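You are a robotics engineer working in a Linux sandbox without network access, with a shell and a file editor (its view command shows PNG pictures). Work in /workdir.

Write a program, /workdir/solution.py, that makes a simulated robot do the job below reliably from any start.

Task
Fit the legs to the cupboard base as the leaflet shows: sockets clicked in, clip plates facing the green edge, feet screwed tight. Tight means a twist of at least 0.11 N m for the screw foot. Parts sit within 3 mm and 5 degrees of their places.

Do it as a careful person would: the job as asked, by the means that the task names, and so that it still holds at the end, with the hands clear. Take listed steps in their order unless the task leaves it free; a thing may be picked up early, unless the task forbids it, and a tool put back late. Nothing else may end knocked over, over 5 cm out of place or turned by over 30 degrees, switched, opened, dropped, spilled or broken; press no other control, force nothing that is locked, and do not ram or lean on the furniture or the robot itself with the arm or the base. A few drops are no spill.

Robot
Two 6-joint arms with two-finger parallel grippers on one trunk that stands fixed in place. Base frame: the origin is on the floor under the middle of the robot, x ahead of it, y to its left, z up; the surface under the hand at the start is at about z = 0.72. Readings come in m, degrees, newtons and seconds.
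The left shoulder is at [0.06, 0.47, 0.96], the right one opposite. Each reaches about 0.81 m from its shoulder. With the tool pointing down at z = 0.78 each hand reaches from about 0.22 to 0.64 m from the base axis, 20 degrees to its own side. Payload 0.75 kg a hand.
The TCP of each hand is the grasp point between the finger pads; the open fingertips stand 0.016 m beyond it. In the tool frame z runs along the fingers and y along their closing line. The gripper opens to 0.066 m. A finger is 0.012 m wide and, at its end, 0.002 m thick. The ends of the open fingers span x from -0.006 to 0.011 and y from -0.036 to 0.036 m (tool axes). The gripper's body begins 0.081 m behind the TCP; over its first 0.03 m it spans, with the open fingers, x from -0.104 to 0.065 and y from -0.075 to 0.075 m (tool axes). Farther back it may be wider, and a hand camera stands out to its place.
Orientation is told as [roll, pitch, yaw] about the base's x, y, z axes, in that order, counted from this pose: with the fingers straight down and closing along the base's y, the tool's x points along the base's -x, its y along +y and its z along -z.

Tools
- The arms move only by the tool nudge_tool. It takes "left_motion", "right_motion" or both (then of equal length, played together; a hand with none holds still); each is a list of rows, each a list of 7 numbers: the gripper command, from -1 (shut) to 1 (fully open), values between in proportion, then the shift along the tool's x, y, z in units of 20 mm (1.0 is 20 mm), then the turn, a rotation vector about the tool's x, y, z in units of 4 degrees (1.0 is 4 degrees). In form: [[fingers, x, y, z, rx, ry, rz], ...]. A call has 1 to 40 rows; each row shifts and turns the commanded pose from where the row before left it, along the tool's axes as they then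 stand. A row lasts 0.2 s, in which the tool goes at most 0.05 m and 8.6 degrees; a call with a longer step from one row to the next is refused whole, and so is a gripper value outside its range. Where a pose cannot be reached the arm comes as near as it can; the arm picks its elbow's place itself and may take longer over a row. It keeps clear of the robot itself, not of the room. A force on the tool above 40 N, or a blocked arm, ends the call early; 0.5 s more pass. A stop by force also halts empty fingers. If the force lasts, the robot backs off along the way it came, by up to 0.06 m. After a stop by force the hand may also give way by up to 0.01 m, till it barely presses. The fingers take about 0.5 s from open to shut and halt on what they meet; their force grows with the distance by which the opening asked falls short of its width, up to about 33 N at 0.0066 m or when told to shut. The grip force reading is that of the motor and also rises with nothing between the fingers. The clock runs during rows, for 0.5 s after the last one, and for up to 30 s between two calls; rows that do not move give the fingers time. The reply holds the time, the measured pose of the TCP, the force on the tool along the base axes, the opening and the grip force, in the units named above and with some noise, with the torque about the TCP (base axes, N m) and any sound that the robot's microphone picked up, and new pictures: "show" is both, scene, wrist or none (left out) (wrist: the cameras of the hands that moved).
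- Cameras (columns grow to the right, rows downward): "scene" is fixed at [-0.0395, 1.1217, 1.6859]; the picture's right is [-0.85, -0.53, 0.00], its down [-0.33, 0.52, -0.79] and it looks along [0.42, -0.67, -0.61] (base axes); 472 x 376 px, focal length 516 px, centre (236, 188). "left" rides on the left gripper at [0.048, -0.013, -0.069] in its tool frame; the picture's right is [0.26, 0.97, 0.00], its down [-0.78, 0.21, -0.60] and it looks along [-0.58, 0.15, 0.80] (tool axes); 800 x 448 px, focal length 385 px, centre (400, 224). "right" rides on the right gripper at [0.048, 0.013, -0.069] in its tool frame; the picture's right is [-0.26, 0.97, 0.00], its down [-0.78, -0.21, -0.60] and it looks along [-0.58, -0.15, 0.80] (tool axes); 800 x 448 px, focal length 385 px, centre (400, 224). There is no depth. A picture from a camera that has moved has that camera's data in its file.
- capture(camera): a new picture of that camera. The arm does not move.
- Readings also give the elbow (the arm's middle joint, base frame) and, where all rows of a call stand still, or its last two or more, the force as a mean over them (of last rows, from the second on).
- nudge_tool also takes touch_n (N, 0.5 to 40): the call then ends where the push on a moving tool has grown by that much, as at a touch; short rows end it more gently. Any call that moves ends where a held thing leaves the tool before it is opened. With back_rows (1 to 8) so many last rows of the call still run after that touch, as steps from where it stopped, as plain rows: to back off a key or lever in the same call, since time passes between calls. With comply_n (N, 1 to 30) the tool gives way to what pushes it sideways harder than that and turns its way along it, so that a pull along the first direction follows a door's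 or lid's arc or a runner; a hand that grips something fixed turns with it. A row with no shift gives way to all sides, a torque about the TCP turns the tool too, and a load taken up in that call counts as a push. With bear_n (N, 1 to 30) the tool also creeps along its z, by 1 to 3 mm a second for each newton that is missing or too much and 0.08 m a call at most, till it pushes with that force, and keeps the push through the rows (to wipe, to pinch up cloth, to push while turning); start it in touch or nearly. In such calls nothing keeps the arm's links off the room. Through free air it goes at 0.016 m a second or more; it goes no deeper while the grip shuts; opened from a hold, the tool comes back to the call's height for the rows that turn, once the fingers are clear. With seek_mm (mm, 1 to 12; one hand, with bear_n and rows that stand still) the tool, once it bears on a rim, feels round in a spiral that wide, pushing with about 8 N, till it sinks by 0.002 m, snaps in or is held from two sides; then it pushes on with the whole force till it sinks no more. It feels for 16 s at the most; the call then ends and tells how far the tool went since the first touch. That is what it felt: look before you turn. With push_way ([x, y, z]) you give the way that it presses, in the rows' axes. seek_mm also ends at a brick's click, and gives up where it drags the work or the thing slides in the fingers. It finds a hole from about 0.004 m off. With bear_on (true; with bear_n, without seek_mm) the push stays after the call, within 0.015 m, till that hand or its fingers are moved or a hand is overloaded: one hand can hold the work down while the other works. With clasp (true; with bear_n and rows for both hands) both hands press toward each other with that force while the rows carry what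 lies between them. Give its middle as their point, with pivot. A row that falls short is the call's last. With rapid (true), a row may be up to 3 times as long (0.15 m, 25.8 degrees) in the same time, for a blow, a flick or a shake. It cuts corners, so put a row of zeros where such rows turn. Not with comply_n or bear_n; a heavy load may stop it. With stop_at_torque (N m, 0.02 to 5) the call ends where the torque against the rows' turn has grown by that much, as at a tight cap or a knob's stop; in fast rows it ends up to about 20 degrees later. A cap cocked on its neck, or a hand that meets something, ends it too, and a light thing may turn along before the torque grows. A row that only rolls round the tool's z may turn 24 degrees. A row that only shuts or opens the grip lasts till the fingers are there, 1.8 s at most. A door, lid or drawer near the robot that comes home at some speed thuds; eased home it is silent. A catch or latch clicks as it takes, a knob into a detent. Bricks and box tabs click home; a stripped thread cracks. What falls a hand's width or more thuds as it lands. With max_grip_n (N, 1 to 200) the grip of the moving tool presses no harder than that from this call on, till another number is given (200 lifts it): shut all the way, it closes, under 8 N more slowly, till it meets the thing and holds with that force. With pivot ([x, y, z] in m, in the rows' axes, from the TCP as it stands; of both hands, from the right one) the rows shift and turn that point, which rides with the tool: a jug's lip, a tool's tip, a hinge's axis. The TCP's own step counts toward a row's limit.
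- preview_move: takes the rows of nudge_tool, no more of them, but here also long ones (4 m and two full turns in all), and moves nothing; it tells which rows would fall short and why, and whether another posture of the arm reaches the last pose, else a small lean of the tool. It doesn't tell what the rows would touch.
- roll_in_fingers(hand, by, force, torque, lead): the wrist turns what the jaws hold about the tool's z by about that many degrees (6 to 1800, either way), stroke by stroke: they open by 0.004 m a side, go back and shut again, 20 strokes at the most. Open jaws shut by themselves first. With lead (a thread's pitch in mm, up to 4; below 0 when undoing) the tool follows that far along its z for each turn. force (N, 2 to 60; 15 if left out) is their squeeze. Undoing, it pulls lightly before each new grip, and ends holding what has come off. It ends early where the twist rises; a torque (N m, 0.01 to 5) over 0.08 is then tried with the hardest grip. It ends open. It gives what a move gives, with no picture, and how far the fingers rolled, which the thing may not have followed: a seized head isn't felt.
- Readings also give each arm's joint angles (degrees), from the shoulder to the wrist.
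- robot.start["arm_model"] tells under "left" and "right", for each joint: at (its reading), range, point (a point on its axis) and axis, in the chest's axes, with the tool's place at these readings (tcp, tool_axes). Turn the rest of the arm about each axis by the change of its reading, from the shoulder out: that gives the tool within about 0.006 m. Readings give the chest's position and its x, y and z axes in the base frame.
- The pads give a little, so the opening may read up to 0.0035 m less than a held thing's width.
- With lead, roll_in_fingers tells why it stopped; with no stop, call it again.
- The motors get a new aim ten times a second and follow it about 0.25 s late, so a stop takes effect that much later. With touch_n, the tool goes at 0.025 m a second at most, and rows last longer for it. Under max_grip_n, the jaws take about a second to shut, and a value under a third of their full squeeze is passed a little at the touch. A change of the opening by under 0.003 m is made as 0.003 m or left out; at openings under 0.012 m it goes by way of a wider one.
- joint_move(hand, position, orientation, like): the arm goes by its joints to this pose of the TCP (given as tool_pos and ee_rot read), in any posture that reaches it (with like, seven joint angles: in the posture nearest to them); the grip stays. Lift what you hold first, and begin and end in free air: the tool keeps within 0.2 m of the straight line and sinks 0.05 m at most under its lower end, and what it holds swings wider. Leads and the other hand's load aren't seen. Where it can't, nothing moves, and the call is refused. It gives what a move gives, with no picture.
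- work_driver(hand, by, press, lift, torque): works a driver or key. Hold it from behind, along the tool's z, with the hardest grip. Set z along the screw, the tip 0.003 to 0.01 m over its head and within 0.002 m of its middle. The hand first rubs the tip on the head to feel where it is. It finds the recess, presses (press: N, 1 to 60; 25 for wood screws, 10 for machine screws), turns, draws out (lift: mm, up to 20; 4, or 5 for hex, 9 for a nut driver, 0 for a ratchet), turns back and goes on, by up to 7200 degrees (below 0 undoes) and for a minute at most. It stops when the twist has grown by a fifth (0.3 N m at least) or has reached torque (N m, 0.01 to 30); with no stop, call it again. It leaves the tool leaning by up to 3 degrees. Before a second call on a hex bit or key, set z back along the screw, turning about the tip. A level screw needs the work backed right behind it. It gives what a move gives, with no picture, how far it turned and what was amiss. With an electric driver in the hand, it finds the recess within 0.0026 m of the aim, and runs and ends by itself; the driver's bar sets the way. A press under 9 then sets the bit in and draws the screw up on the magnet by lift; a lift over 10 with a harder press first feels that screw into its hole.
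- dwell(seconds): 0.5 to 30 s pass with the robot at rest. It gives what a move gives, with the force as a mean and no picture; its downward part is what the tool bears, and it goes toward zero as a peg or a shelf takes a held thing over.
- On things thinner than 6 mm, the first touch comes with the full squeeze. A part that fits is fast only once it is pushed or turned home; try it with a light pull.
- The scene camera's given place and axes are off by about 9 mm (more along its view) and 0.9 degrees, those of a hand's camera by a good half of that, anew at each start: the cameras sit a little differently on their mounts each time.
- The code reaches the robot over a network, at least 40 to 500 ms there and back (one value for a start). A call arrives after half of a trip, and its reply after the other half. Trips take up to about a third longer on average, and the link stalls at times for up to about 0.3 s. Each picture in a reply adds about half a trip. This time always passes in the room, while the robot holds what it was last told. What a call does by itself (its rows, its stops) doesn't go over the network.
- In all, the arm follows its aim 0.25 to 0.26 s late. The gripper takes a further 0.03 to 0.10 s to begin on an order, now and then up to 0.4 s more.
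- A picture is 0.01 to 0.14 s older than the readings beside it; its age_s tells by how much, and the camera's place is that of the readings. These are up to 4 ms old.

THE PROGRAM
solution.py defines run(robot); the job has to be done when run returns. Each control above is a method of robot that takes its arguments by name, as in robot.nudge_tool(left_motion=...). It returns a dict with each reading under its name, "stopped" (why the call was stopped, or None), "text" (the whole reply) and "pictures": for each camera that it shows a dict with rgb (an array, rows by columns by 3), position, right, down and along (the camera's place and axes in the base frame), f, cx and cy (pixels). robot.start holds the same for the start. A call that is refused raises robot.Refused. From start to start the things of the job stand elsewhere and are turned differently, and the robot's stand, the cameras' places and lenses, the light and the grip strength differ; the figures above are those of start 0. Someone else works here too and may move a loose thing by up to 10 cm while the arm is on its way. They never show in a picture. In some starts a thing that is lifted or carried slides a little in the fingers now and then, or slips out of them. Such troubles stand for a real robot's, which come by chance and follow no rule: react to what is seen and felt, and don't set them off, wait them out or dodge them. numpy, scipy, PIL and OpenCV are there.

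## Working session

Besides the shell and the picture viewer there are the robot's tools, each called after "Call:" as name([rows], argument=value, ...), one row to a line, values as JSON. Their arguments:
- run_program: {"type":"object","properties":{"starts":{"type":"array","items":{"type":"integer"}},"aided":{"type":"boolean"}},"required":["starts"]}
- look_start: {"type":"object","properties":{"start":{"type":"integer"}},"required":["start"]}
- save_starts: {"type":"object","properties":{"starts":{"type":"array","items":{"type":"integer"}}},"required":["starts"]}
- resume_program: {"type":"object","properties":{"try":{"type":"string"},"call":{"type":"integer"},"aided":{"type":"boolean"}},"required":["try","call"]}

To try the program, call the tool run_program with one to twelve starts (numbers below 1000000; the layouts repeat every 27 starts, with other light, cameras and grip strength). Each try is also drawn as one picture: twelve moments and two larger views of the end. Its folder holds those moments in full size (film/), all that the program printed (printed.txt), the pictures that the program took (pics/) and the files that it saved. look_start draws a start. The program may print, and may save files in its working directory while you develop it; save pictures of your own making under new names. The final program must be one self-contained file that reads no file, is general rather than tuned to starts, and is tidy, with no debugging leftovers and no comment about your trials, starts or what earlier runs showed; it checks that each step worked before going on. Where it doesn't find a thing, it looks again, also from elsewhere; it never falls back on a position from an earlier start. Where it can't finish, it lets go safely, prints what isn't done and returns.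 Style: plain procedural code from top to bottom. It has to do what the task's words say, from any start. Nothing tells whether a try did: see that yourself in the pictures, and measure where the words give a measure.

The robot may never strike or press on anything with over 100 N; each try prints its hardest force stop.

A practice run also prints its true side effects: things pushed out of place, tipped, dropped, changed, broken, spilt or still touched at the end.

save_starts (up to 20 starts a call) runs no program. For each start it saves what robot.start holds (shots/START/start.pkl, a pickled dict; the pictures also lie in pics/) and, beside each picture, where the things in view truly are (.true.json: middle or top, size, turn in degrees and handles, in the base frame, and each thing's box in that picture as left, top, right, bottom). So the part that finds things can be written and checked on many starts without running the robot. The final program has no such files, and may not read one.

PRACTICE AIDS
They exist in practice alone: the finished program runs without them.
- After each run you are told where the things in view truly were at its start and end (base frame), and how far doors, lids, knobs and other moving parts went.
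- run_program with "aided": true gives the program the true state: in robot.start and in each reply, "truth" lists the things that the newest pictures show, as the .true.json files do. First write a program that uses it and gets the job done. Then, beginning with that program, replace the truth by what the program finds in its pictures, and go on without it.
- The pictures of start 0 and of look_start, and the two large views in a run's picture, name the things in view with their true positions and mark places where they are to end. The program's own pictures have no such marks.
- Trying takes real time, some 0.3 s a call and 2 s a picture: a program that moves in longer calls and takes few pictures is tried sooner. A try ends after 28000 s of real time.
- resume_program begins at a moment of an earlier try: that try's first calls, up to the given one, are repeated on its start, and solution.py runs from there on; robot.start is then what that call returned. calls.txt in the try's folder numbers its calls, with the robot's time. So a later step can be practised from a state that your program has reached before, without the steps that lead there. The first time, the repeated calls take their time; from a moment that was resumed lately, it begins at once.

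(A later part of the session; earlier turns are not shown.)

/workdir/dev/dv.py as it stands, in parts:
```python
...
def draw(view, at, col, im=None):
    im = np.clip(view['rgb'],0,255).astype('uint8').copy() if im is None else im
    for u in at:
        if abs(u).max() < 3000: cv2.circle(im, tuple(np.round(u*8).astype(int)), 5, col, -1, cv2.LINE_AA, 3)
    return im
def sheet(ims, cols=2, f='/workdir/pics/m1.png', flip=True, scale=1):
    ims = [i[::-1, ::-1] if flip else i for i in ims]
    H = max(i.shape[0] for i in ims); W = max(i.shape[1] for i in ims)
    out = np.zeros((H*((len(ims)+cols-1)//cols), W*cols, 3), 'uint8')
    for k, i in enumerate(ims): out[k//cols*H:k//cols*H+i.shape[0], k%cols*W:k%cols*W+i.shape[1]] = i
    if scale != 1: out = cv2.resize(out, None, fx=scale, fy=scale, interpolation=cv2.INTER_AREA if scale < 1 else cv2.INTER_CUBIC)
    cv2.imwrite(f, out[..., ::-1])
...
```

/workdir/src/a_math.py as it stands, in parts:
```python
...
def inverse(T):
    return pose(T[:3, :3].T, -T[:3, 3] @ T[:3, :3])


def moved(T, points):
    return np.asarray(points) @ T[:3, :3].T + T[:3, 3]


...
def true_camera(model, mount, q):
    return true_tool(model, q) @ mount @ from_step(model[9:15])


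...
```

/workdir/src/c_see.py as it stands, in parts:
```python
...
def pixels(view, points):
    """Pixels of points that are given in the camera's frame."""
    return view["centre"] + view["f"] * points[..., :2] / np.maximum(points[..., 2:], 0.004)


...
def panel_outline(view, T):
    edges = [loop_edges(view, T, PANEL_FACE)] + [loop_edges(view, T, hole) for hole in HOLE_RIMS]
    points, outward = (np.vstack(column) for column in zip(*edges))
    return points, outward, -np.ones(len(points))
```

Call:
run_program(starts=[2,5], aided=true)

```text
start 2: the program ran to its end; ended at 376 s after 178 calls; force stops 0; side effects: none; picture: runs/013_start2/film.png
truly, at the start (base frame, m): leg tube middle [0.327, 0.117, 0.762], turned 94.0 degrees; leg tube middle [0.414, 0.304, 0.78], turned -165.0 degrees; leg tube middle [0.35, 0.019, 0.762], turned 124.0 degrees; leg tube middle [0.496, 0.357, 0.78], turned -62.0 degrees; plinth clip middle [0.345, -0.067, 0.733], turned -125.0 degrees; plinth clip middle [0.381, -0.255, 0.751], turned -143.0 degrees; leg socket middle [0.65, 0.215, 0.761], turned -90.0 degrees; leg socket middle [0.65, 0.3, 0.761], turned -90.0 degrees; leg socket middle [0.565, 0.215, 0.761], turned -90.0 degrees; leg socket middle [0.565, 0.3, 0.761], turned -90.0 degrees; screw foot middle [0.65, -0.195, 0.763], turned -90.0 degrees; screw foot middle [0.65, -0.28, 0.763], turned -90.0 degrees; screw foot middle [0.565, -0.195, 0.763], turned -90.0 degrees; screw foot middle [0.565, -0.28, 0.763], turned -90.0 degrees; cupboard base panel middle [0.54, 0.01, 0.747], turned -90.0 degrees; leg kit board middle [0.54, 0.01, 0.742], turned -90.0 degrees
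truly, at the end (base frame, m): leg tube middle [0.636, -0.078, 0.804], turned 84.0 degrees; leg tube middle [0.414, 0.304, 0.78], turned -165.0 degrees; leg tube middle [0.636, 0.098, 0.804], turned -177.0 degrees; leg tube middle [0.496, 0.357, 0.78], turned -62.0 degrees; plinth clip middle [0.381, -0.255, 0.751], turned -143.0 degrees; leg socket middle [0.636, 0.098, 0.768], turned -73.0 degrees; leg socket middle [0.444, -0.078, 0.768], turned -122.0 degrees; leg socket middle [0.444, 0.098, 0.768], turned -112.0 degrees; leg socket middle [0.636, -0.078, 0.768], turned -124.0 degrees; screw foot middle [0.65, -0.195, 0.763], turned -90.0 degrees; screw foot middle [0.65, -0.28, 0.763], turned -90.0 degrees; screw foot middle [0.565, -0.195, 0.763], turned -90.0 degrees; screw foot middle [0.565, -0.28, 0.763], turned -90.0 degrees

start 5: the program ran to its end; ended at 414 s after 193 calls; force stops 0; side effects: none; picture: runs/013_start5/film.png
truly, at the start (base frame, m): leg tube middle [0.349, -0.113, 0.762], turned -165.0 degrees; leg tube middle [0.473, 0.251, 0.78], turned 50.0 degrees; leg tube middle [0.468, 0.111, 0.78], turned 162.0 degrees; leg tube middle [0.417, 0.2, 0.78], turned -90.0 degrees; plinth clip middle [0.321, 0.011, 0.733], turned -24.0 degrees; plinth clip middle [0.383, -0.353, 0.751], turned 81.0 degrees; leg socket middle [0.65, 0.115, 0.761], turned -90.0 degrees; leg socket middle [0.65, 0.2, 0.761], turned -90.0 degrees; leg socket middle [0.565, 0.115, 0.761], turned -90.0 degrees; leg socket middle [0.565, 0.2, 0.761], turned -90.0 degrees; screw foot middle [0.65, -0.295, 0.763], turned -90.0 degrees; screw foot middle [0.65, -0.38, 0.763], turned -90.0 degrees; screw foot middle [0.565, -0.295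, 0.763], turned -90.0 degrees; cupboard base panel middle [0.54, -0.09, 0.747], turned -90.0 degrees; leg kit board middle [0.54, -0.09, 0.742], turned -90.0 degrees
truly, at the end (base frame, m): leg tube middle [0.635, -0.178, 0.804], turned -156.0 degrees; leg tube middle [0.473, 0.251, 0.78], turned 50.0 degrees; leg tube middle [0.635, -0.003, 0.805], turned 165.0 degrees; leg tube middle [0.417, 0.2, 0.78], turned -90.0 degrees; plinth clip middle [0.321, 0.011, 0.733], turned -24.0 degrees; plinth clip middle [0.383, -0.353, 0.751], turned 81.0 degrees; leg socket middle [0.444, -0.178, 0.767], turned -126.0 degrees; leg socket middle [0.636, -0.178, 0.768], turned -146.0 degrees; leg socket middle [0.636, -0.003, 0.768], turned -27.0 degrees; leg socket middle [0.444, -0.002, 0.768], turned -117.0 degrees; screw foot middle [0.65, -0.295, 0.763], turned -90.0 degrees; screw foot middle [0.65, -0.38, 0.763], turned -90.0 degrees; screw foot middle [0.565, -0.295, 0.763], turned -90.0 degrees; screw foot middle [0.565, -0.38, 0.763], turned -90.0 degrees
solution.py:1583: RuntimeWarning: invalid value encountered in arccos
  say('PLAN',kind,goal[:2,3]*1e3,'cpu %.1f'%(time.process_time()-t0),*([p['hand'],'cost %.1f'%p['cost'],'tilt %.0f'%(np.arccos(-p['grasp'][2,2])/DEG),'from',middle(p['part'])*1e3,'relay',None if p['relay'] is None else p['relay'][:2,3]*1e3] if p else ['NONE']))
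```

```bash
cd /workdir; sed -n '/STEP socket 1/,/STEP socket 3/p' runs/013_start5/say.txt | cut -c1-210 | sed -E 's/ +/ /g'
```

```text
STEP socket 1
 state 71
PLAN socket [96. 88.] cpu 1.2 left cost 13.5 tilt 30 from [ 25.5 205.2 760.7] relay [-40. 50.]
#72 travel<park<travel r t177 n18 [-286. -390.4 974. ] q [ -2 -29 133 0 77 -2] F [5 0 1] w59.6 
#73 travel<take_hold<bring l t182 n19 [ 9.8 230.6 826. ] q [-30 42 76 -22 41 56] F [-7 4 2] w60.0 
 see sight_resting<take_hold<bring socket leg None ok worth 0.88 98/112 step [-0.3 -0.6 0.1 0.4 0.1 -0.2] lean 0.5 TRUE [ 25 205 761] tilt 0 yaw -90.0 err [ 0.2 -0.4 -0.2]
#74 take_hold<bring l t184 n6 [ 21.3 209.9 784. ] q [-32 50 69 -21 40 54] F [-7 5 2] w60.0 
#75 take_hold<bring l t185 n3 [ 23.5 205. 773. ] q [-32 52 67 -20 40 54] F [-8 6 2] w60.0 
#76 settle<take_hold<bring l t186 n1 [ 24.1 202.6 774. ] q [-32 53 66 -21 40 54] F [-6 4 2] w60.0 
#77 settle<take_hold<bring l t187 n1 [ 23. 206.4 770.1] q [-32 52 67 -20 40 54] F [10 -6 -3] w60.0 
#78 set_fingers<take_hold<bring l t189 n1 [ 23.3 207.3 770.4] q [-32 52 67 -20 40 54] F [ 1 -1 0] w38.6 
#79 carry_to<bring l t190 n6 [ 24.6 208.4 805.8] q [-32 49 66 -18 43 52] F [ 1 -1 -3] w38.6 low [ 25.9 205.6 775.3] 
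#80 travel<hover_over<set_down l t193 n9 [-40.9 54.1 809.4] q [-51 58 47 6 46 3] F [ 1 -1 2] w38.2 low [-38.7 51.7 778.8] 
 see sight_held<hover_over<set_down socket leg None ok worth 0.96 157/163 step [ 0.4 0.3 -1.1 -0.3 -2.4 -0.2] lean 2.5 TRUE [-39 53 800] tilt 2 yaw -68.0 err [ 0.2 -0.6 0.8]
#81 carry_to<set_down<bring l t195 n3 [-41.9 51.8 789.2] q [-51 63 42 6 50 3] F [-8 11 2] w38.2 low [-40. 50.3 759.4] 
#82 carry_to<set_down<bring l t196 n2 [-40.3 52.4 785.9] q [-51 63 42 5 49 4] F [-2 2 5] w38.2 low [-38.5 50.7 756.1] 
#83 ease<draw_back<let_go l t197 n2 [-40.3 53. 786.2] q [-51 63 42 5 49 4] F [ 2 -3 -1] w38.2 low [-38.4 51.4 756.4] 
#84 set_fingers<draw_back<let_go l t198 n1 [-40. 53.2 786.4] q [-51 63 42 5 49 4] F [ 3 -2 -1] w60.0 
#85 draw_back<let_go<set_down l t200 n7 [-57.3 74.5 843.2] q [-51 50 56 5 48 4] F [ 8 -10 -1] w60.0 
 see sight_resting<let_go<set_down socket leg None ok worth 0.95 123/129 step [ 0.2 0.1 -0.6 0.1 0.3 -0. ] lean 0.3 TRUE [-38 52 777] tilt 0 yaw -68.0 err [-0.2 -0.5 -0.2]
PLAN socket [96. 88.] cpu 0.2 right cost 7.2 tilt 55 from [-38.2 51.5 776.8] relay None
#86 travel<park<travel l t206 n24 [-284.2 549.6 980.1] q [ 1 -28 131 -1 78 1] F [5 0 1] w60.0 
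#87 travel<take_hold<bring r t212 n26 [-86.2 57.8 825.7] q [ 63 50 72 -61 61 111] F [-4 -7 3] w59.6 
 see sight_resting<take_hold<bring socket leg None ok worth 0.78 98/126 step [ 1.3 1. 0.4 -0.1 0. 0.4] lean 0.3 TRUE [-38 52 777] tilt 0 yaw -68.0 err [1.1 0.5 0.2]
#88 take_hold<bring r t214 n6 [-46.6 51.1 798.1] q [ 59 55 67 -63 57 109] F [-4 -6 2] w59.6 
#89 take_hold<bring r t215 n3 [-36.8 48.9 791.5] q [ 58 57 66 -63 56 109] F [-4 -6 3] w59.6 
#90 settle<take_hold<bring r t216 n1 [-36.5 50.2 790.6] q [ 58 57 65 -63 56 109] F [-4 -7 2] w59.6 
#91 settle<take_hold<bring r t217 n1 [-37.7 52.3 791.1] q [ 58 57 65 -63 56 109] F [-4 -8 3] w59.6 
#92 set_fingers<take_hold<bring r t219 n1 [-37.7 53.1 791.3] q [ 58 57 65 -63 56 109] F [-3 -4 2] w38.9 
#93 carry_to<bring r t221 n6 [-38.1 52.8 828.8] q [ 58 52 66 -61 57 105] F [ 5 8 -3] w38.9 low [-37.4 52.8 793.7] 
#94 travel<hover_over<put_on_leg r t224 n13 [ 95.7 86. 815.2] q [ 40 62 49 -29 17 38] F [-5 -7 3] w38.9 low [ 96.3 86.4 780.1] 
 see sight_held<hover_over<put_on_leg socket leg None ok worth 0.66 144/198 step [-0.1 0.3 -0.7 -0.3 0.2 0.2] lean 0.7 TRUE [ 95 86 801] tilt 0 yaw -27.0 err [0.6 0.5 0.2]
#95 carry_to<put_on_leg<bring r t226 n4 [ 93.7 88.7 793.8] q [ 41 65 48 -34 15 43] F [-6 -6 4] w38.9 low [ 93.7 89.1 759.1] 
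#96 settle<put_on_leg<bring r t227 n1 [ 96. 87.6 794.9] q [ 41 65 48 -33 15 42] F [-4 -4 3] w38.9 low [ 96.1 88.1 760.3] 
#97 carry_to<put_on_leg<bring r t228 n5 [ 97.8 89.1 788. ] q [ 41 67 46 -38 15 47] F [-8 -8 9] w38.9 low [ 98.6 89.6 753.4] 
#98 press_home<put_on_leg<bring r t230 n4 [ 94.4 86.5 784.6] q [ 41 66 48 -37 14 46] F [ 6 7 11] w38.9 low [ 94.5 87. 750. ] 
#99 press_home<put_on_leg<bring r t231 n2 [ 93.7 86.1 783.4] q [ 41 66 48 -36 14 45] F [-3 -4 19] w38.6 low [ 93.5 86.6 748.8] 
#100 press_home<put_on_leg<bring r t232 n2 [ 94.6 86.5 782. ] q [ 41 66 47 -34 16 44] F [-6 -4 18] w38.6 low [ 94.1 86.9 747.3] 
#101 press_home<put_on_leg<bring r t234 n4 [ 95.2 87.1 781. ] q [ 41 67 45 -32 17 42] F [-9 -8 19] w38.6 low [ 94.4 87.3 746.4] 
#102 press_home<put_on_leg<bring r t236 n5 [ 95.3 87.1 781. ] q [ 41 67 45 -31 17 41] F [-4 -3 18] w38.6 low [ 94.4 87.3 746.3] 
#103 press_home<put_on_leg<bring r t237 n5 [ 95.3 87.1 780.9] q [ 41 67 45 -32 17 43] F [-4 -3 15] w38.6 low [ 94.5 87.4 746.3] ['heard: snap']
#104 ease<draw_back<let_go r t239 n5 [ 95.6 87. 781.2] q [ 41 67 45 -32 18 43] F [0 1 0] w38.6 low [ 94.7 87.2 746.6] 
#105 set_fingers<draw_back<let_go r t240 n1 [ 94.4 86.1 777.5] q [ 41 67 46 -33 17 43] F [ 6 7 -3] w59.8 
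#106 draw_back<let_go<put_on_leg r t242 n7 [ 51.1 63.2 816.3] q [ 42 52 66 -34 16 45] F [ 6 6 -4] w59.8 
 see sight_resting<let_go<put_on_leg socket leg 1 ok worth 0.54 61/112 step [ 0.2 -0.1 1.4 0.5 -1.3 0.6] lean 0.4 TRUE [ 95 87 768] tilt 2 yaw -27.0 err [0.3 0.2 1. ]
DONE socket 1
STEP socket 2
 state 106
PLAN socket [-96. -88.] cpu 1.5 left cost 4.9 tilt 35 from [110.4 205.1 760.4] relay [-90. 0.]
#107 travel<park<travel r t249 n24 [-286.3 -388.6 977.6] q [ -1 -29 132 0 78 0] F [4 0 0] w59.8 
#108 travel<take_hold<bring l t254 n21 [ 80.5 220.6 824.5] q [-34 50 63 9 33 -4] F [-7 6 2] w60.0 
 see sight_resting<take_hold<bring socket leg None ok worth 0.93 100/108 step [ 0.2 0.2 0.4 0.3 -0.2 -0.4] lean 0.2 TRUE [110 205 761] tilt 0 yaw -90.0 err [ 0.6 0.4 -0.2]
#109 take_hold<bring l t256 n6 [103.5 209.9 783.3] q [-33 60 52 8 35 -3] F [-10 7 2] w60.0 
#110 take_hold<bring l t258 n3 [110.8 205.7 773.2] q [-33 63 46 8 36 -2] F [-11 8 2] w60.0 
#111 set_fingers<take_hold<bring l t259 n1 [111.1 205.7 773.2] q [-33 63 46 9 37 -2] F [-11 7 2] w38.9 
#112 carry_to<bring l t261 n6 [110.9 204.7 809. ] q [-33 60 46 8 40 -1] F [ 0 1 -4] w38.9 low [110.5 204.9 775.7] 
#113 travel<hover_over<set_down l t265 n16 [-90. 1.9 812.3] q [-56 57 50 1 39 11] F [ 2 -2 2] w38.6 low [-90.2 2.4 779. ] 
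 see sight_held<hover_over<set_down socket leg None ok worth 0.92 126/137 step [ 0.1 0.3 -0.5 0.3 -0.2 0. ] lean 0.2 TRUE [-90 3 800] tilt 0 yaw -124.0 err [-0. -0.4 0.4]
#114 carry_to<set_down<bring l t267 n3 [-88.5 1.3 791.8] q [-56 60 50 2 37 10] F [-6 10 2] w38.6 low [-88.3 2.3 758.9] 
#115 settle<set_down<bring l t268 n1 [-88.4 -1.5 792.5] q [-56 60 49 2 37 9] F [-4 6 2] w38.6 low [-88.3 -0.7 759.5] 
#116 carry_to<set_down<bring l t269 n2 [-89. -1.8 789.2] q [-56 60 50 1 36 10] F [-2 1 6] w38.6 low [-88.9 -1.2 756.3] 
#117 ease<draw_back<let_go l t270 n2 [-88.6 -1.5 789.8] q [-56 60 49 1 36 10] F [-5 6 0] w38.6 low [-88.5 -0.9 756.8] 
#118 set_fingers<draw_back<let_go l t271 n1 [-87.4 -1.3 790.3] q [-56 60 49 2 36 10] F [-1 2 0] w59.8 
#119 draw_back<let_go<set_down l t273 n7 [-102.9 26.9 839.5] q [-56 48 64 1 34 11] F [ 4 -7 -4] w59.8 
 see sight_resting<let_go<set_down socket leg None ok worth 0.96 113/118 step [ 0.5 0.2 -1.1 0.1 0.2 0.3] lean 0.1 TRUE [-88 0 777] tilt 0 yaw -124.0 err [-0. -0.6 -0.3]
PLAN socket [-96. -88.] cpu 0.3 right cost -3.0 tilt nan from [-88. -0.6 776.7] relay None
#120 travel<park<travel l t280 n26 [-286.2 547.9 979.5] q [ 1 -28 131 -1 78 1] F [5 0 0] w59.8 
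#121 travel<take_hold<bring r t284 n20 [-86.7 -1.3 849.4] q [43 45 59 3 75 4] F [-7 -7 0] w59.8 
 see sight_resting<take_hold<bring socket leg None ok worth 0.96 136/142 step [ 0.4 1.3 -0.5 0.1 0.1 0.3] lean 0.1 TRUE [-88 0 777] tilt 0 yaw -124.0 err [ 0.3 0.7 -0.7]
#122 take_hold<bring r t286 n6 [-87. -0.4 801.3] q [43 49 61 2 69 3] F [1 1 2] w59.8 
#123 take_hold<bring r t288 n3 [-86.3 -0.9 788.9] q [43 50 61 2 68 3] F [1 1 2] w59.8 
#124 settle<take_hold<bring r t289 n1 [-86.8 -0.5 789.9] q [43 50 62 3 68 2] F [ 8 8 -2] w59.8 
#125 settle<take_hold<bring r t290 n1 [-87. 0. 790.3] q [43 50 62 3 67 2] F [0 0 1] w59.8 
#126 set_fingers<take_hold<bring r t291 n1 [-87.1 0.6 790.1] q [43 50 62 3 67 2] F [4 4 1] w37.7 
#127 carry_to<bring r t293 n6 [-88.5 -0.9 825.3] q [43 46 61 3 71 3] F [-1 0 -4] w37.7 low [-88.8 -1.2 790.5] 
#128 travel<hover_over<put_on_leg r t296 n7 [-97.2 -87.2 812.8] q [37 35 85 3 59 -2] F [1 1 3] w37.7 low [-97.6 -87.6 778. ] 
 see sight_held<hover_over<put_on_leg socket leg None ok worth 0.95 184/193 step [-0.7 0.2 -0.4 -0.1 -0.5 -0.1] lean 0.2 TRUE [-97 -87 800] tilt 0 yaw -126.0 err [ 0. 0.2 -0.5]
#129 carry_to<put_on_leg<bring r t297 n4 [-97.8 -89.9 792.9] q [36 37 85 3 57 -2] F [0 1 2] w37.7 low [-97.9 -89.7 758.5] 
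#130 settle<put_on_leg<bring r t298 n1 [-95.1 -91.1 792.9] q [36 37 86 1 57 -1] F [ 3 3 -2] w37.7 low [-94.6 -91.3 758.5] 
#131 settle<put_on_leg<bring r t299 n1 [-97.8 -88.4 793. ] q [36 37 86 3 57 -2] F [-1 1 -3] w37.7 low [-97.7 -88.1 758.6] 
#132 settle<put_on_leg<bring r t300 n1 [-95.9 -89.6 793.8] q [36 37 85 2 57 -1] F [-2 -2 -2] w37.7 low [-95.7 -89.4 759.4] 
#133 settle<put_on_leg<bring r t301 n1 [-96.2 -87.8 795.4] q [36 37 85 3 57 -2] F [-3 -3 -1] w37.7 low [-96.1 -87.4 761. ] 
#134 carry_to<put_on_leg<bring r t303 n5 [-95.8 -88.3 785.2] q [36 38 85 3 56 -3] F [-4 0 9] w37.7 low [-95.7 -87.9 750.8] 
#135 press_home<put_on_leg<bring r t304 n1 [-96. -88.4 784.2] q [36 38 86 3 55 -2] F [-2 -1 13] w37.7 low [-95.9 -88. 749.8] 
#136 press_home<put_on_leg<bring r t304 n1 [-96.1 -88.4 779.9] q [36 39 86 3 55 -3] F [ 5 4 13] w37.7 low [-96. -88. 745.5] ['heard: snap']
#137 ease<draw_back<let_go r t306 n3 [-96.1 -88.4 780. ] q [36 39 86 3 55 -3] F [4 3 4] w37.7 low [-96.1 -88. 745.5] 
#138 set_fingers<draw_back<let_go r t307 n1 [-96.4 -88.9 779.7] q [36 39 86 3 55 -3] F [-1 -1 -2] w59.8 
#139 draw_back<let_go<put_on_leg r t309 n7 [-96.1 -88.7 839.3] q [36 33 83 3 63 -3] F [-1 0 -3] w59.8 
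 see sight_resting<let_go<put_on_leg socket leg 2 ok worth 1.00 121/121 step [ 0.5 -0.1 -0.6 -0.4 0.3 -0.3] lean 0.5 TRUE [-96 -88 767] tilt 0 yaw -126.0 err [ 0.5 -0. -1.1]
DONE socket 2
STEP socket 3
```

```bash
cd /workdir; for s in 2 5; do grep -E "see |PLAN|SEARCH|FOUND|snap|GAVE|reach" runs/013_start$s/say.txt | sed -E 's/ +/ /g; s/sight_resting<//; s/<bring//' | cut -c1-200; echo; done
```

```text
SEARCH get_bearings None
FOUND True f[ 110 -205 762]1 c[-189 -81 729]0 f[ 110 -291 762]0 c[-154 -271 746]0 t[-126 294 781]0 s[ 25 205 761]1 t[-44 346 781]0 s[111 205 761]0 f[ 25 -205 763]0 s[110 290 761]0 s[ 25 290 761]1 t[-2
PLAN socket [ 96. -88.] cpu 1.6 left cost 5.0 tilt 5 from [ 25.3 289.5 761. ] relay [-40. 50.]
 see take_hold socket leg None ok worth 0.98 118/121 step [ 0.3 -0.2 0.8 0.4 -0.2 -0.3] lean 0.3 TRUE [ 25 290 761] tilt 0 yaw -90.0 err [ 0.5 -0.7 0.8]
 see sight_held<hover_over<set_down socket leg None ok worth 0.95 195/205 step [ 0.4 0.1 -0.7 -0.2 -1.1 0.4] lean 1.1 TRUE [-40 51 803] tilt 0 yaw -113.0 err [0.7 0.2 0.2]
 see let_go<set_down socket leg None ok worth 0.99 122/123 step [-0.4 -0. -2.7 0.2 0.4 -0.2] lean 0.1 TRUE [-39 50 777] tilt 0 yaw -113.0 err [ 0.7 -0.4 -0.5]
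PLAN socket [ 96. -88.] cpu 0.2 right cost -2.1 tilt 35 from [-38.3 49.6 776.5] relay None
 see take_hold socket leg None ok worth 0.77 117/128 step [-1. 1.4 0.3 0.2 -0.2 1.8] lean 0.3 TRUE [-39 50 777] tilt 0 yaw -113.0 err [-0.3 1. -0.2]
 see sight_held<hover_over<put_on_leg socket leg None ok worth 0.71 141/194 step [ 0.5 0.1 0.7 0.4 1.4 -0.3] lean 1.2 TRUE [ 96 -89 808] tilt 0 yaw -123.0 err [ 0.2 0.5 -3.2]
#67 press_home<put_on_leg r t171 n1 [ 95. -87.3 779.3] q [ 34 63 46 6 36 -10] F [-9 -2 28] w37.7 low [ 94.6 -87.3 742.8] ['heard: snap']
 see let_go<put_on_leg socket leg 0 ok worth 0.92 91/99 step [ 0.5 -0.5 1.9 1.1 -1.1 1.4] lean 0.6 TRUE [ 96 -88 768] tilt 1 yaw -124.0 err [-0.1 -0.1 -1.9]
PLAN socket [96. 88.] cpu 0.3 left cost 1.2 tilt 35 from [110.7 204.6 761.1] relay None
 see take_hold socket leg None ok worth 0.96 108/113 step [ 0.4 -0.2 0.8 0.2 -0.1 -0.8] lean 0.2 TRUE [110 205 761] tilt 0 yaw -90.0 err [ 1. -0.6 0.8]
 see sight_held<hover_over<put_on_leg socket leg None ok worth 0.67 130/194 step [0.3 0.2 0.1 0.3 0.9 0. ] lean 1.0 TRUE [ 94 89 799] tilt 0 yaw -72.0 err [ 1.3 -0.2 0. ]
 see sight_held<put_on_leg socket leg None ok worth 0.67 130/194 step [ 0. 0. -0.1 0.3 0. 0.2] lean 0.4 TRUE [ 94 88 790] tilt 1 yaw -71.0 err [ 0.8 0.1 -0.8]
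#99 press_home<put_on_leg l t224 n1 [ 96.7 88.5 779.1] q [-34 61 50 7 35 -8] F [-3 5 30] w37.7 low [ 96.3 88.8 746.1] ['heard: snap']
 see let_go<put_on_leg socket leg 1 ok worth 0.94 108/115 step [ 0.5 -0.1 1.3 -0.5 -1.2 1.8] lean 0.6 TRUE [ 96 88 768] tilt 2 yaw -73.0 err [ 0.6 -0.3 0.1]
PLAN socket [-96. -88.] cpu 0.3 left cost 0.7 tilt 25 from [109.9 289.6 761. ] relay None
 see take_hold socket leg None ok worth 0.98 120/122 step [0.2 0.1 0.5 0.3 0. 0. ] lean 0.2 TRUE [110 290 761] tilt 0 yaw -90.0 err [ 0.1 -0.4 0.5]
 see sight_held<hover_over<put_on_leg socket leg None ok worth 0.94 150/159 step [-0.2 0.2 -0.6 0. -0.4 -0.2] lean 0.6 TRUE [-95 -88 802] tilt 1 yaw -119.0 err [ 0.6 -0.1 -0.7]
#122 press_home<put_on_leg l t262 n1 [-95.2 -87.3 779. ] q [-56 65 37 5 55 -6] F [-3 10 26] w38.0 low [-95.5 -86.4 745.2] ['heard: snap']
 see let_go<put_on_leg socket leg 2 ok worth 0.97 111/114 step [ 0.2 -0.8 0.3 -0.8 -0.7 -1.8] lean 0.3 TRUE [-96 -88 768] tilt 1 yaw -122.0 err [ 0.5 -0.4 -1.8]
PLAN socket [-96. 88.] cpu 0.3 left cost 0.0 tilt 0 from [ 25.4 204.6 761.2] relay None
 see take_hold socket leg None ok worth 0.98 131/133 step [-0.6 -0.1 -0.3 0.3 -0.6 -1.2] lean 0.2 TRUE [ 25 205 761] tilt 0 yaw -90.0 err [-0.3 -0.5 -0. ]
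 see sight_held<hover_over<put_on_leg socket leg None ok worth 0.94 192/205 step [ 0. 0.2 -0.4 -0.1 -0.4 -0.2] lean 0.7 TRUE [-96 89 804] tilt 1 yaw -109.0 err [ 0.2 -0.2 -0.4]
#138 press_home<put_on_leg l t291 n1 [-95.8 88.1 781.1] q [-44 49 66 1 66 -3] F [ 7 -6 19] w38.2 low [-96. 88.5 746.5] ['heard: snap']
 see let_go<put_on_leg socket leg 3 ok worth 0.98 128/131 step [ 0.5 -0.4 -0.1 -1. -0.6 -0.3] lean 1.4 TRUE [-96 88 768] tilt 2 yaw -112.0 err [ 0.1 0.1 -0.7]
PLAN tube [ 95.9 -88. ] cpu 0.4 right cost 1.2 tilt 35 from [-213.3 106.5 762.4] relay None
 see take_hold tube leg None ok worth 0.79 124/146 step [-1.2 2.7 1. 0.6 0.3 0.7] lean 0.6 TRUE [-213 107 762] tilt 0 yaw 94.0 err [-1.4 2.2 1.4]
 see sight_held<hover_over<put_on_leg tube leg None ok worth 0.72 124/169 step [ 0.7 0.4 1.2 0. -0.6 0.1] lean 1.0 TRUE [ 96 -87 859] tilt 1 yaw 85.0 err [-0.1 0.5 -5.2]
 see let_go<put_on_leg tube leg 0 ok worth 0.60 61/97 step [ 0.2 -0.4 -3.8 0. 0.3 -2.2] lean 0.6 TRUE [ 96 -88 804] tilt 1 yaw 84.0 err [ 0.7 0.6 -3.2]
PLAN tube [96.6 87.7] cpu 0.3 left cost 1.4 tilt 30 from [-189.9 8.3 762.1] relay None
 see take_hold tube leg None ok worth 0.81 107/126 step [ 0.3 -1.5 -0.5 -0.5 0.1 1.6] lean 0.6 TRUE [-190 9 762] tilt 0 yaw 124.0 err [ 0.4 -2.2 -0.4]
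 see sight_held<hover_over<put_on_leg tube leg None ok worth 0.86 150/175 step [ 1.5 0.1 -0.6 -0.6 0. 0.3] lean 0.8 TRUE [ 97 89 867] tilt 0 yaw -178.0 err [-0.1 -0. -0.3]
 see let_go<put_on_leg tube leg 1 ok worth 0.81 92/103 step [-0.2 -0.2 -0.3 -0.1 -0.6 0.2] lean 0.8 TRUE [ 96 88 804] tilt 1 yaw -177.0 err [ 0.5 -0.5 -0.2]

SEARCH get_bearings None
FOUND True c[-164 -262 748]1 s[ 26 205 761]0 c[-216 107 729]1 f[ 110 -290 762]0 f[ 25 -205 762]1 s[111 291 760]0 f[ 25 -290 762]1 s[ 25 290 761]0 f[ 110 -205 762]0 t[-71 201 780]0 t[-123 290 781]0 s[1
PLAN socket [ 96. -88.] cpu 1.4 left cost 4.8 tilt 30 from [110.7 290.5 760.3] relay [-40. 50.]
 see take_hold socket leg None ok worth 0.81 95/117 step [-0.3 -0.2 0.7 0.3 0.1 -0.4] lean 0.6 TRUE [110 290 761] tilt 0 yaw -90.0 err [0.4 0.3 0.1]
 see sight_held<hover_over<set_down socket leg None ok worth 0.97 148/153 step [-0.3 0.3 -0.2 -0.2 -0.5 0.1] lean 0.7 TRUE [-41 50 799] tilt 1 yaw -114.0 err [ 0.3 -0.5 -0.3]
 see let_go<set_down socket leg None ok worth 0.96 116/121 step [-0.4 0.4 -1.6 0.5 0.3 0.4] lean 0.1 TRUE [-39 49 777] tilt 0 yaw -120.0 err [ 0.1 -0.8 -0.2]
PLAN socket [ 96. -88.] cpu 0.2 right cost -2.7 tilt 20 from [-38.9 48.2 776.8] relay None
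 see take_hold socket leg None ok worth 0.93 113/121 step [ 0.7 1. -0.7 -0.1 0.3 0.2] lean 0.2 TRUE [-39 49 777] tilt 0 yaw -120.0 err [ 0.9 0.2 -0.9]
 see sight_held<hover_over<put_on_leg socket leg None FAILED worth 0.33 75/166 step [-0.5 0. 2. -0.1 3. 0.1] lean 3.4 TRUE [ 95 -89 798] tilt 0 yaw -146.0 err [ 1.1 0.2 -3.4]
 see sight_held<hover_over<put_on_leg socket leg None FAILED worth -0.07 47/184 step [-1.3 0. 1.6 -0.1 8.3 0. ] lean 6.3 TRUE [ 95 -89 798] tilt 0 yaw -146.0 err [ 4.1 1.3 -2.8]
 see sight_held<hover_over<put_on_leg socket leg None FAILED worth 0.33 75/166 step [-0.5 0. 2. -0.1 3. 0.1] lean 3.4 TRUE [ 95 -89 798] tilt 0 yaw -146.0 err [ 1.1 0.2 -3.4]
 see sight_held<hover_over<put_on_leg socket leg None FAILED worth 0.38 90/168 step [ -0.8 -0.2 1.9 -1.2 -10.8 0.3] lean 4.7 TRUE [ 95 -89 798] tilt 0 yaw -146.0 err [ 1.1 0.2 -3.2]
 see sight_held<hover_over<put_on_leg socket leg None FAILED worth 0.18 75/165 step [ 1.5 0.2 -6.9 -0.1 4.7 0.1] lean 9.9 TRUE [ 95 -89 798] tilt 0 yaw -146.0 err [-0.8 -0.3 -3.6]
 see sight_held<hover_over<put_on_leg socket leg None FAILED worth 0.34 78/167 step [-3.5 0. -5.4 -0.1 2.7 0. ] lean 3.1 TRUE [ 95 -89 798] tilt 0 yaw -146.0 err [ 1.1 0.2 -3.5]
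 see sight_held<hover_over<put_on_leg socket leg None FAILED worth -0.11 24/157 step [-1.1 0.2 3.3 0.4 -6.2 -0.1] lean 9.2 TRUE [ 95 -89 798] tilt 0 yaw -146.0 err [ 1.5 0.3 -12.3]
 see sight_held<hover_over<put_on_leg socket leg None FAILED worth -0.07 16/151 step [-1.1 0.1 -2.9 0.6 4.6 -0. ] lean 10.0 TRUE [ 95 -89 798] tilt 0 yaw -146.0 err [ 2.2 0.3 -14.4]
 see sight_held<hover_over<put_on_leg socket leg None FAILED worth 0.04 31/153 step [-2. -0.1 -2.7 0.8 -1. -0.4] lean 1.0 TRUE [ 95 -89 798] tilt 0 yaw -146.0 err [ 2.4 0. -14.6]
 see sight_held<hover_over<put_on_leg socket leg None FAILED worth 0.13 31/161 step [-6.1 -0.2 -2. 0.3 -4. 0. ] lean 11.4 TRUE [ 95 -89 798] tilt 0 yaw -146.0 err [ 4.1 0.8 -13.5]
#68 press_home<put_on_leg r t166 n1 [ 96.1 -88.6 780.9] q [27 59 47 0 53 9] F [ 3 1 24] w37.7 low [ 95.9 -88.6 745. ] ['heard: snap']
 see let_go<put_on_leg socket leg 0 ok worth 0.96 107/111 step [ 0. 0.3 0.3 0. -0.8 -1.3] lean 0.7 TRUE [ 95 -89 768] tilt 2 yaw -146.0 err [ 0.8 0.6 -1.3]
PLAN socket [96. 88.] cpu 1.2 left cost 13.5 tilt 30 from [ 25.5 205.2 760.7] relay [-40. 50.]
 see take_hold socket leg None ok worth 0.88 98/112 step [-0.3 -0.6 0.1 0.4 0.1 -0.2] lean 0.5 TRUE [ 25 205 761] tilt 0 yaw -90.0 err [ 0.2 -0.4 -0.2]
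 see sight_held<hover_over<set_down socket leg None ok worth 0.96 157/163 step [ 0.4 0.3 -1.1 -0.3 -2.4 -0.2] lean 2.5 TRUE [-39 53 800] tilt 2 yaw -68.0 err [ 0.2 -0.6 0.8]
 see let_go<set_down socket leg None ok worth 0.95 123/129 step [ 0.2 0.1 -0.6 0.1 0.3 -0. ] lean 0.3 TRUE [-38 52 777] tilt 0 yaw -68.0 err [-0.2 -0.5 -0.2]
PLAN socket [96. 88.] cpu 0.2 right cost 7.2 tilt 55 from [-38.2 51.5 776.8] relay None
 see take_hold socket leg None ok worth 0.78 98/126 step [ 1.3 1. 0.4 -0.1 0. 0.4] lean 0.3 TRUE [-38 52 777] tilt 0 yaw -68.0 err [1.1 0.5 0.2]
 see sight_held<hover_over<put_on_leg socket leg None ok worth 0.66 144/198 step [-0.1 0.3 -0.7 -0.3 0.2 0.2] lean 0.7 TRUE [ 95 86 801] tilt 0 yaw -27.0 err [0.6 0.5 0.2]
#103 press_home<put_on_leg r t237 n5 [ 95.3 87.1 780.9] q [ 41 67 45 -32 17 43] F [-4 -3 15] w38.6 low [ 94.5 87.4 746.3] ['heard: snap']
 see let_go<put_on_leg socket leg 1 ok worth 0.54 61/112 step [ 0.2 -0.1 1.4 0.5 -1.3 0.6] lean 0.4 TRUE [ 95 87 768] tilt 2 yaw -27.0 err [0.3 0.2 1. ]
PLAN socket [-96. -88.] cpu 1.5 left cost 4.9 tilt 35 from [110.4 205.1 760.4] relay [-90. 0.]
 see take_hold socket leg None ok worth 0.93 100/108 step [ 0.2 0.2 0.4 0.3 -0.2 -0.4] lean 0.2 TRUE [110 205 761] tilt 0 yaw -90.0 err [ 0.6 0.4 -0.2]
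 see sight_held<hover_over<set_down socket leg None ok worth 0.92 126/137 step [ 0.1 0.3 -0.5 0.3 -0.2 0. ] lean 0.2 TRUE [-90 3 800] tilt 0 yaw -124.0 err [-0. -0.4 0.4]
 see let_go<set_down socket leg None ok worth 0.96 113/118 step [ 0.5 0.2 -1.1 0.1 0.2 0.3] lean 0.1 TRUE [-88 0 777] tilt 0 yaw -124.0 err [-0. -0.6 -0.3]
PLAN socket [-96. -88.] cpu 0.3 right cost -3.0 tilt nan from [-88. -0.6 776.7] relay None
 see take_hold socket leg None ok worth 0.96 136/142 step [ 0.4 1.3 -0.5 0.1 0.1 0.3] lean 0.1 TRUE [-88 0 777] tilt 0 yaw -124.0 err [ 0.3 0.7 -0.7]
 see sight_held<hover_over<put_on_leg socket leg None ok worth 0.95 184/193 step [-0.7 0.2 -0.4 -0.1 -0.5 -0.1] lean 0.2 TRUE [-97 -87 800] tilt 0 yaw -126.0 err [ 0. 0.2 -0.5]
#136 press_home<put_on_leg r t304 n1 [-96.1 -88.4 779.9] q [36 39 86 3 55 -3] F [ 5 4 13] w37.7 low [-96. -88. 745.5] ['heard: snap']
 see let_go<put_on_leg socket leg 2 ok worth 1.00 121/121 step [ 0.5 -0.1 -0.6 -0.4 0.3 -0.3] lean 0.5 TRUE [-96 -88 767] tilt 0 yaw -126.0 err [ 0.5 -0. -1.1]
PLAN socket [-96. 88.] cpu 0.3 left cost 0.1 tilt 10 from [ 25.4 290.3 760.6] relay None
 see take_hold socket leg None ok worth 0.93 113/122 step [-0.5 -0.1 0.8 0.2 -0.1 0.8] lean 0.3 TRUE [ 25 290 761] tilt 0 yaw -90.0 err [-0.1 0.3 0.5]
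 see sight_held<hover_over<put_on_leg socket leg None ok worth 0.97 174/180 step [ 0.2 0.3 -0.7 -0. -1. -0.1] lean 0.6 TRUE [-98 89 797] tilt 0 yaw -115.0 err [0.1 0.1 0.6]
#154 press_home<put_on_leg l t338 n1 [-97.2 88.3 779.4] q [-53 61 42 5 68 1] F [-6 6 24] w38.6 low [-97. 88.4 746.1] ['heard: snap']
 see let_go<put_on_leg socket leg 3 ok worth 0.99 111/112 step [ 0.5 -0.3 1. -0.9 -0.9 0.4] lean 1.0 TRUE [-96 88 768] tilt 2 yaw -117.0 err [-0.6 0.1 -0.3]
PLAN tube [ 95.9 -88.4] cpu 0.3 right cost 0.6 tilt 15 from [-191.2 -23.3 762.6] relay None
 see take_hold tube leg None ok worth 0.56 78/133 step [ 1.4 1.5 -1. 0.2 -0.4 -1.1] lean 0.1 TRUE [-191 -23 762] tilt 0 yaw -165.0 err [ 1.2 1.2 -0.3]
 see sight_held<hover_over<put_on_leg tube leg None ok worth 0.64 106/146 step [ 0.7 0.2 0.8 0.1 0.3 -0. ] lean 0.2 TRUE [ 94 -90 855] tilt 0 yaw -157.0 err [ 1.7 -0.1 -2.7]
 see let_go<put_on_leg tube leg 0 ok worth 0.85 74/81 step [-0. -0.1 -6.5 0. -0.9 -0.4] lean 1.3 TRUE [ 95 -88 804] tilt 1 yaw -156.0 err [ 1.9 0.8 -0.5]
PLAN tube [95.2 87.2] cpu 0.4 right cost 3.7 tilt 50 from [-71.5 201.2 780.3] relay None
 see take_hold tube leg None ok worth 0.75 114/143 step [ 1.3 1.1 -0.2 0. -0.1 -0.3] lean 0.2 TRUE [-72 201 780] tilt 0 yaw 162.0 err [1.8 1.3 0.1]
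 see sight_held<hover_over<put_on_leg tube leg None FAILED worth 0.28 96/147 step [ 0.5 0.1 -0.4 -0.3 -1.4 0.4] lean 1.4 TRUE [ 94 86 837] tilt 1 yaw 165.0 err [ 1.1 0.4 17.2]
 see sight_held<hover_over<put_on_leg tube leg None FAILED worth 0.26 94/145 step [ 0.5 0.2 -0.6 -0.3 13.1 0.2] lean 1.8 TRUE [ 94 86 837] tilt 1 yaw 165.0 err [ 1.1 0.4 17.4]
 see sight_held<hover_over<put_on_leg tube leg None FAILED worth 0.28 96/147 step [ 0.5 0.1 -0.4 -0.3 -1.4 0.4] lean 1.4 TRUE [ 94 86 837] tilt 1 yaw 165.0 err [ 1.1 0.4 17.2]
 see sight_held<hover_over<put_on_leg tube leg None FAILED worth -0.02 65/163 step [ -4.1 0.3 -1.1 -0.1 -12. 0.2] lean 3.3 TRUE [ 94 86 837] tilt 1 yaw 165.0 err [ 1.7 0.7 21.4]
 see sight_held<hover_over<put_on_leg tube leg None FAILED worth 0.40 96/139 step [-1.7 0.2 0.1 -0.3 13. 0.3] lean 1.9 TRUE [ 94 86 837] tilt 1 yaw 165.0 err [ 1.3 0.5 10.8]
 see sight_held<hover_over<put_on_leg tube leg None FAILED worth 0.39 97/140 step [-0.7 0.2 -1.5 -0.3 -1.5 0.4] lean 1.5 TRUE [ 94 86 837] tilt 1 yaw 165.0 err [ 1.2 0.5 10.9]
 see sight_held<hover_over<put_on_leg tube leg None FAILED worth 0.39 96/139 step [ 0.6 0.1 -2.8 -0.3 -16. 0.5] lean 1.2 TRUE [ 94 86 837] tilt 1 yaw 165.0 err [ 1.2 0.5 11.1]
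 see sight_held<hover_over<put_on_leg tube leg None FAILED worth 0.40 91/133 step [-2.6 0.3 2. -0.2 13. 0.3] lean 1.9 TRUE [ 94 86 837] tilt 1 yaw 165.0 err [1.4 0.7 2.5]
 see sight_held<hover_over<put_on_leg tube leg None ok worth 0.88 114/130 step [ 2.3 0.2 1. -0.3 -1.6 0.4] lean 1.5 TRUE [ 94 86 837] tilt 1 yaw 165.0 err [ 1.4 0.8 -1. ]
 see let_go<put_on_leg tube leg 1 ok worth 0.75 72/91 step [ 0.1 0.1 -0.7 0.1 0.4 -0.6] lean 0.6 TRUE [ 95 87 805] tilt 1 yaw 165.0 err [ 1.1 0.3 -0.4]
```

```bash
cd /workdir/dev; cat >> dv.py <<'E'
def load_log(run):
    LOG,FITS=pickle.load(open(f'/workdir/runs/{run}/log.pkl','rb'))
    return LOG,FITS
def view_of(f):
    v=dict(f['view']); v['rgb']=cv2.imdecode(v.pop('jpg'),1).astype(np.float32); v['hidden']=cv2.imdecode(v.pop('hid'),0)
    v['grey']=v['rgb'].mean(2); v['blue']=np.ascontiguousarray(v['rgb'][...,2]); return v
def overlay(f,gamma=.7,T=None,panel=True):
    v=view_of(f); im=np.ascontiguousarray((255*(v['rgb']/255)**gamma).astype('uint8'))
    ol=clip_outline if f['kind']=='clip' else partial(round_outline,f['kind'])
    for P,col in ((f['before'],(0,120,255)),(f['after'] if T is None else T,(255,0,0))):
        draw(v,pixels(v,moved(inverse(v['camera'])@P,ol(v,P)[0])),col,im)
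    if panel: draw(v,pixels(v,moved(inverse(v['camera']),panel_outline(v,np.eye(4))[0])),(0,200,0),im)
    im=np.ascontiguousarray(im[::-1,::-1]); cv2.putText(im,f"#{f['call']} {f['tag'][:30]} {f['worth']:.2f}",(5,15),0,.5,(255,0,255)); return im
E
cat > ov.py <<'E'
import sys
from dv import *
ims=[]
for a in sys.argv[1:]:
    if not a.isdigit(): LOG,FITS=load_log(a); continue
    ims.append(overlay([f for f in FITS if f['call']==int(a)][0]))
sheet(ims,flip=False)
E
python - <<'E'
from dv import *
for run in ('013_start2','013_start5'):
    LOG,FITS=load_log(run)
    first={}
    for f in FITS:
        l=LOG[f['call']-1]; h=l['hand']; first.setdefault(h,l['model'])
        m=LOG[min(f['call'],len(LOG)-1)]
        c0=true_camera(first[h],np.eye(4),l['q']); c1=true_camera(l['model'],np.eye(4),l['q']); 
        nxt=[x for x in LOG[f['call']:] if x['hand']==h]
        c2=true_camera(nxt[0]['model'],np.eye(4),l['q']) if nxt else c1
        if h=='right' and f['call']!=first.get('last'): print(f['call'],f['tag'][:32],f['kind'],'model drift',((c1-c0)[:3,3]*1e3).round(1),'this',((c2-c1)[:3,3]*1e3).round(1))
        first['last']=f['call']
E
```

```text
50 sight_resting<take_hold<bring socket model drift [0. 0. 0.] this [ 0.1 -0.1  0. ]
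56 sight_held<hover_over<put_on_leg socket model drift [-0.  -0.4  0. ] this [ 0.1 -0.1  0.4]
70 sight_resting<let_go<put_on_leg socket model drift [ 0.1 -0.5  0.4] this [ 0.1 -0.2  0.3]
143 sight_resting<take_hold<bring tube model drift [ 0.1 -0.2  0.3] this [-0.5 -0.3 -0.2]
150 sight_held<hover_over<put_on_leg tube model drift [-0.1 -1.   0.8] this [0.1 0.1 0.3]
159 sight_resting<let_go<put_on_leg tube model drift [ 0.1 -0.9  0.7] this [0.1 0.1 0.2]
51 sight_resting<take_hold<bring socket model drift [0. 0. 0.] this [-0. -0.  0.]
58 sight_held<hover_over<put_on_leg socket model drift [-0.  -0.1  0. ] this [ 0.1 -0.2  0.5]
71 sight_resting<let_go<put_on_leg socket model drift [ 0.1 -0.3  0.5] this [0.1 0.1 0.2]
87 sight_resting<take_hold<bring socket model drift [ 0.1 -0.1  0.5] this [-0.1  0.  -0.2]
94 sight_held<hover_over<put_on_leg socket model drift [ 0.2 -0.1  0.9] this [-0.1  0.  -0.3]
106 sight_resting<let_go<put_on_leg socket model drift [-0.  -0.   0.5] this [ 0.  0. -0.]
121 sight_resting<take_hold<bring socket model drift [0.1 0.  0.3] this [-0.  -0.1 -0. ]
128 sight_held<hover_over<put_on_leg socket model drift [ 0.  -0.2  0.2] this [0.1 0.  0.1]
139 sight_resting<let_go<put_on_leg socket model drift [ 0.1 -0.1  0.3] this [-0. -0.  0.]
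159 sight_resting<take_hold<bring tube model drift [ 0.1 -0.2  0.2] this [-0.1 -0.1 -0.1]
164 sight_held<hover_over<put_on_leg tube model drift [0.2 0.  0.6] this [-0. -0.  0.]
174 sight_resting<let_go<put_on_leg tube model drift [ 0.2 -0.   0.6] this [0.  0.1 0.1]
175 sight_resting<take_hold<bring tube model drift [-0.1 -0.1  0.6] this [0. 0. 0.]
182 sight_held<hover_over<put_on_leg tube model drift [0.  0.  0.9] this [0. 0. 0.]
192 sight_resting<let_go<put_on_leg tube model drift [0.  0.  0.7] this [0. 0. 0.]
```

```bash
cd /workdir/dev; python ov.py 013_start2 56 70 150 159 013_start5 58 182
```

```text
(no output)
```

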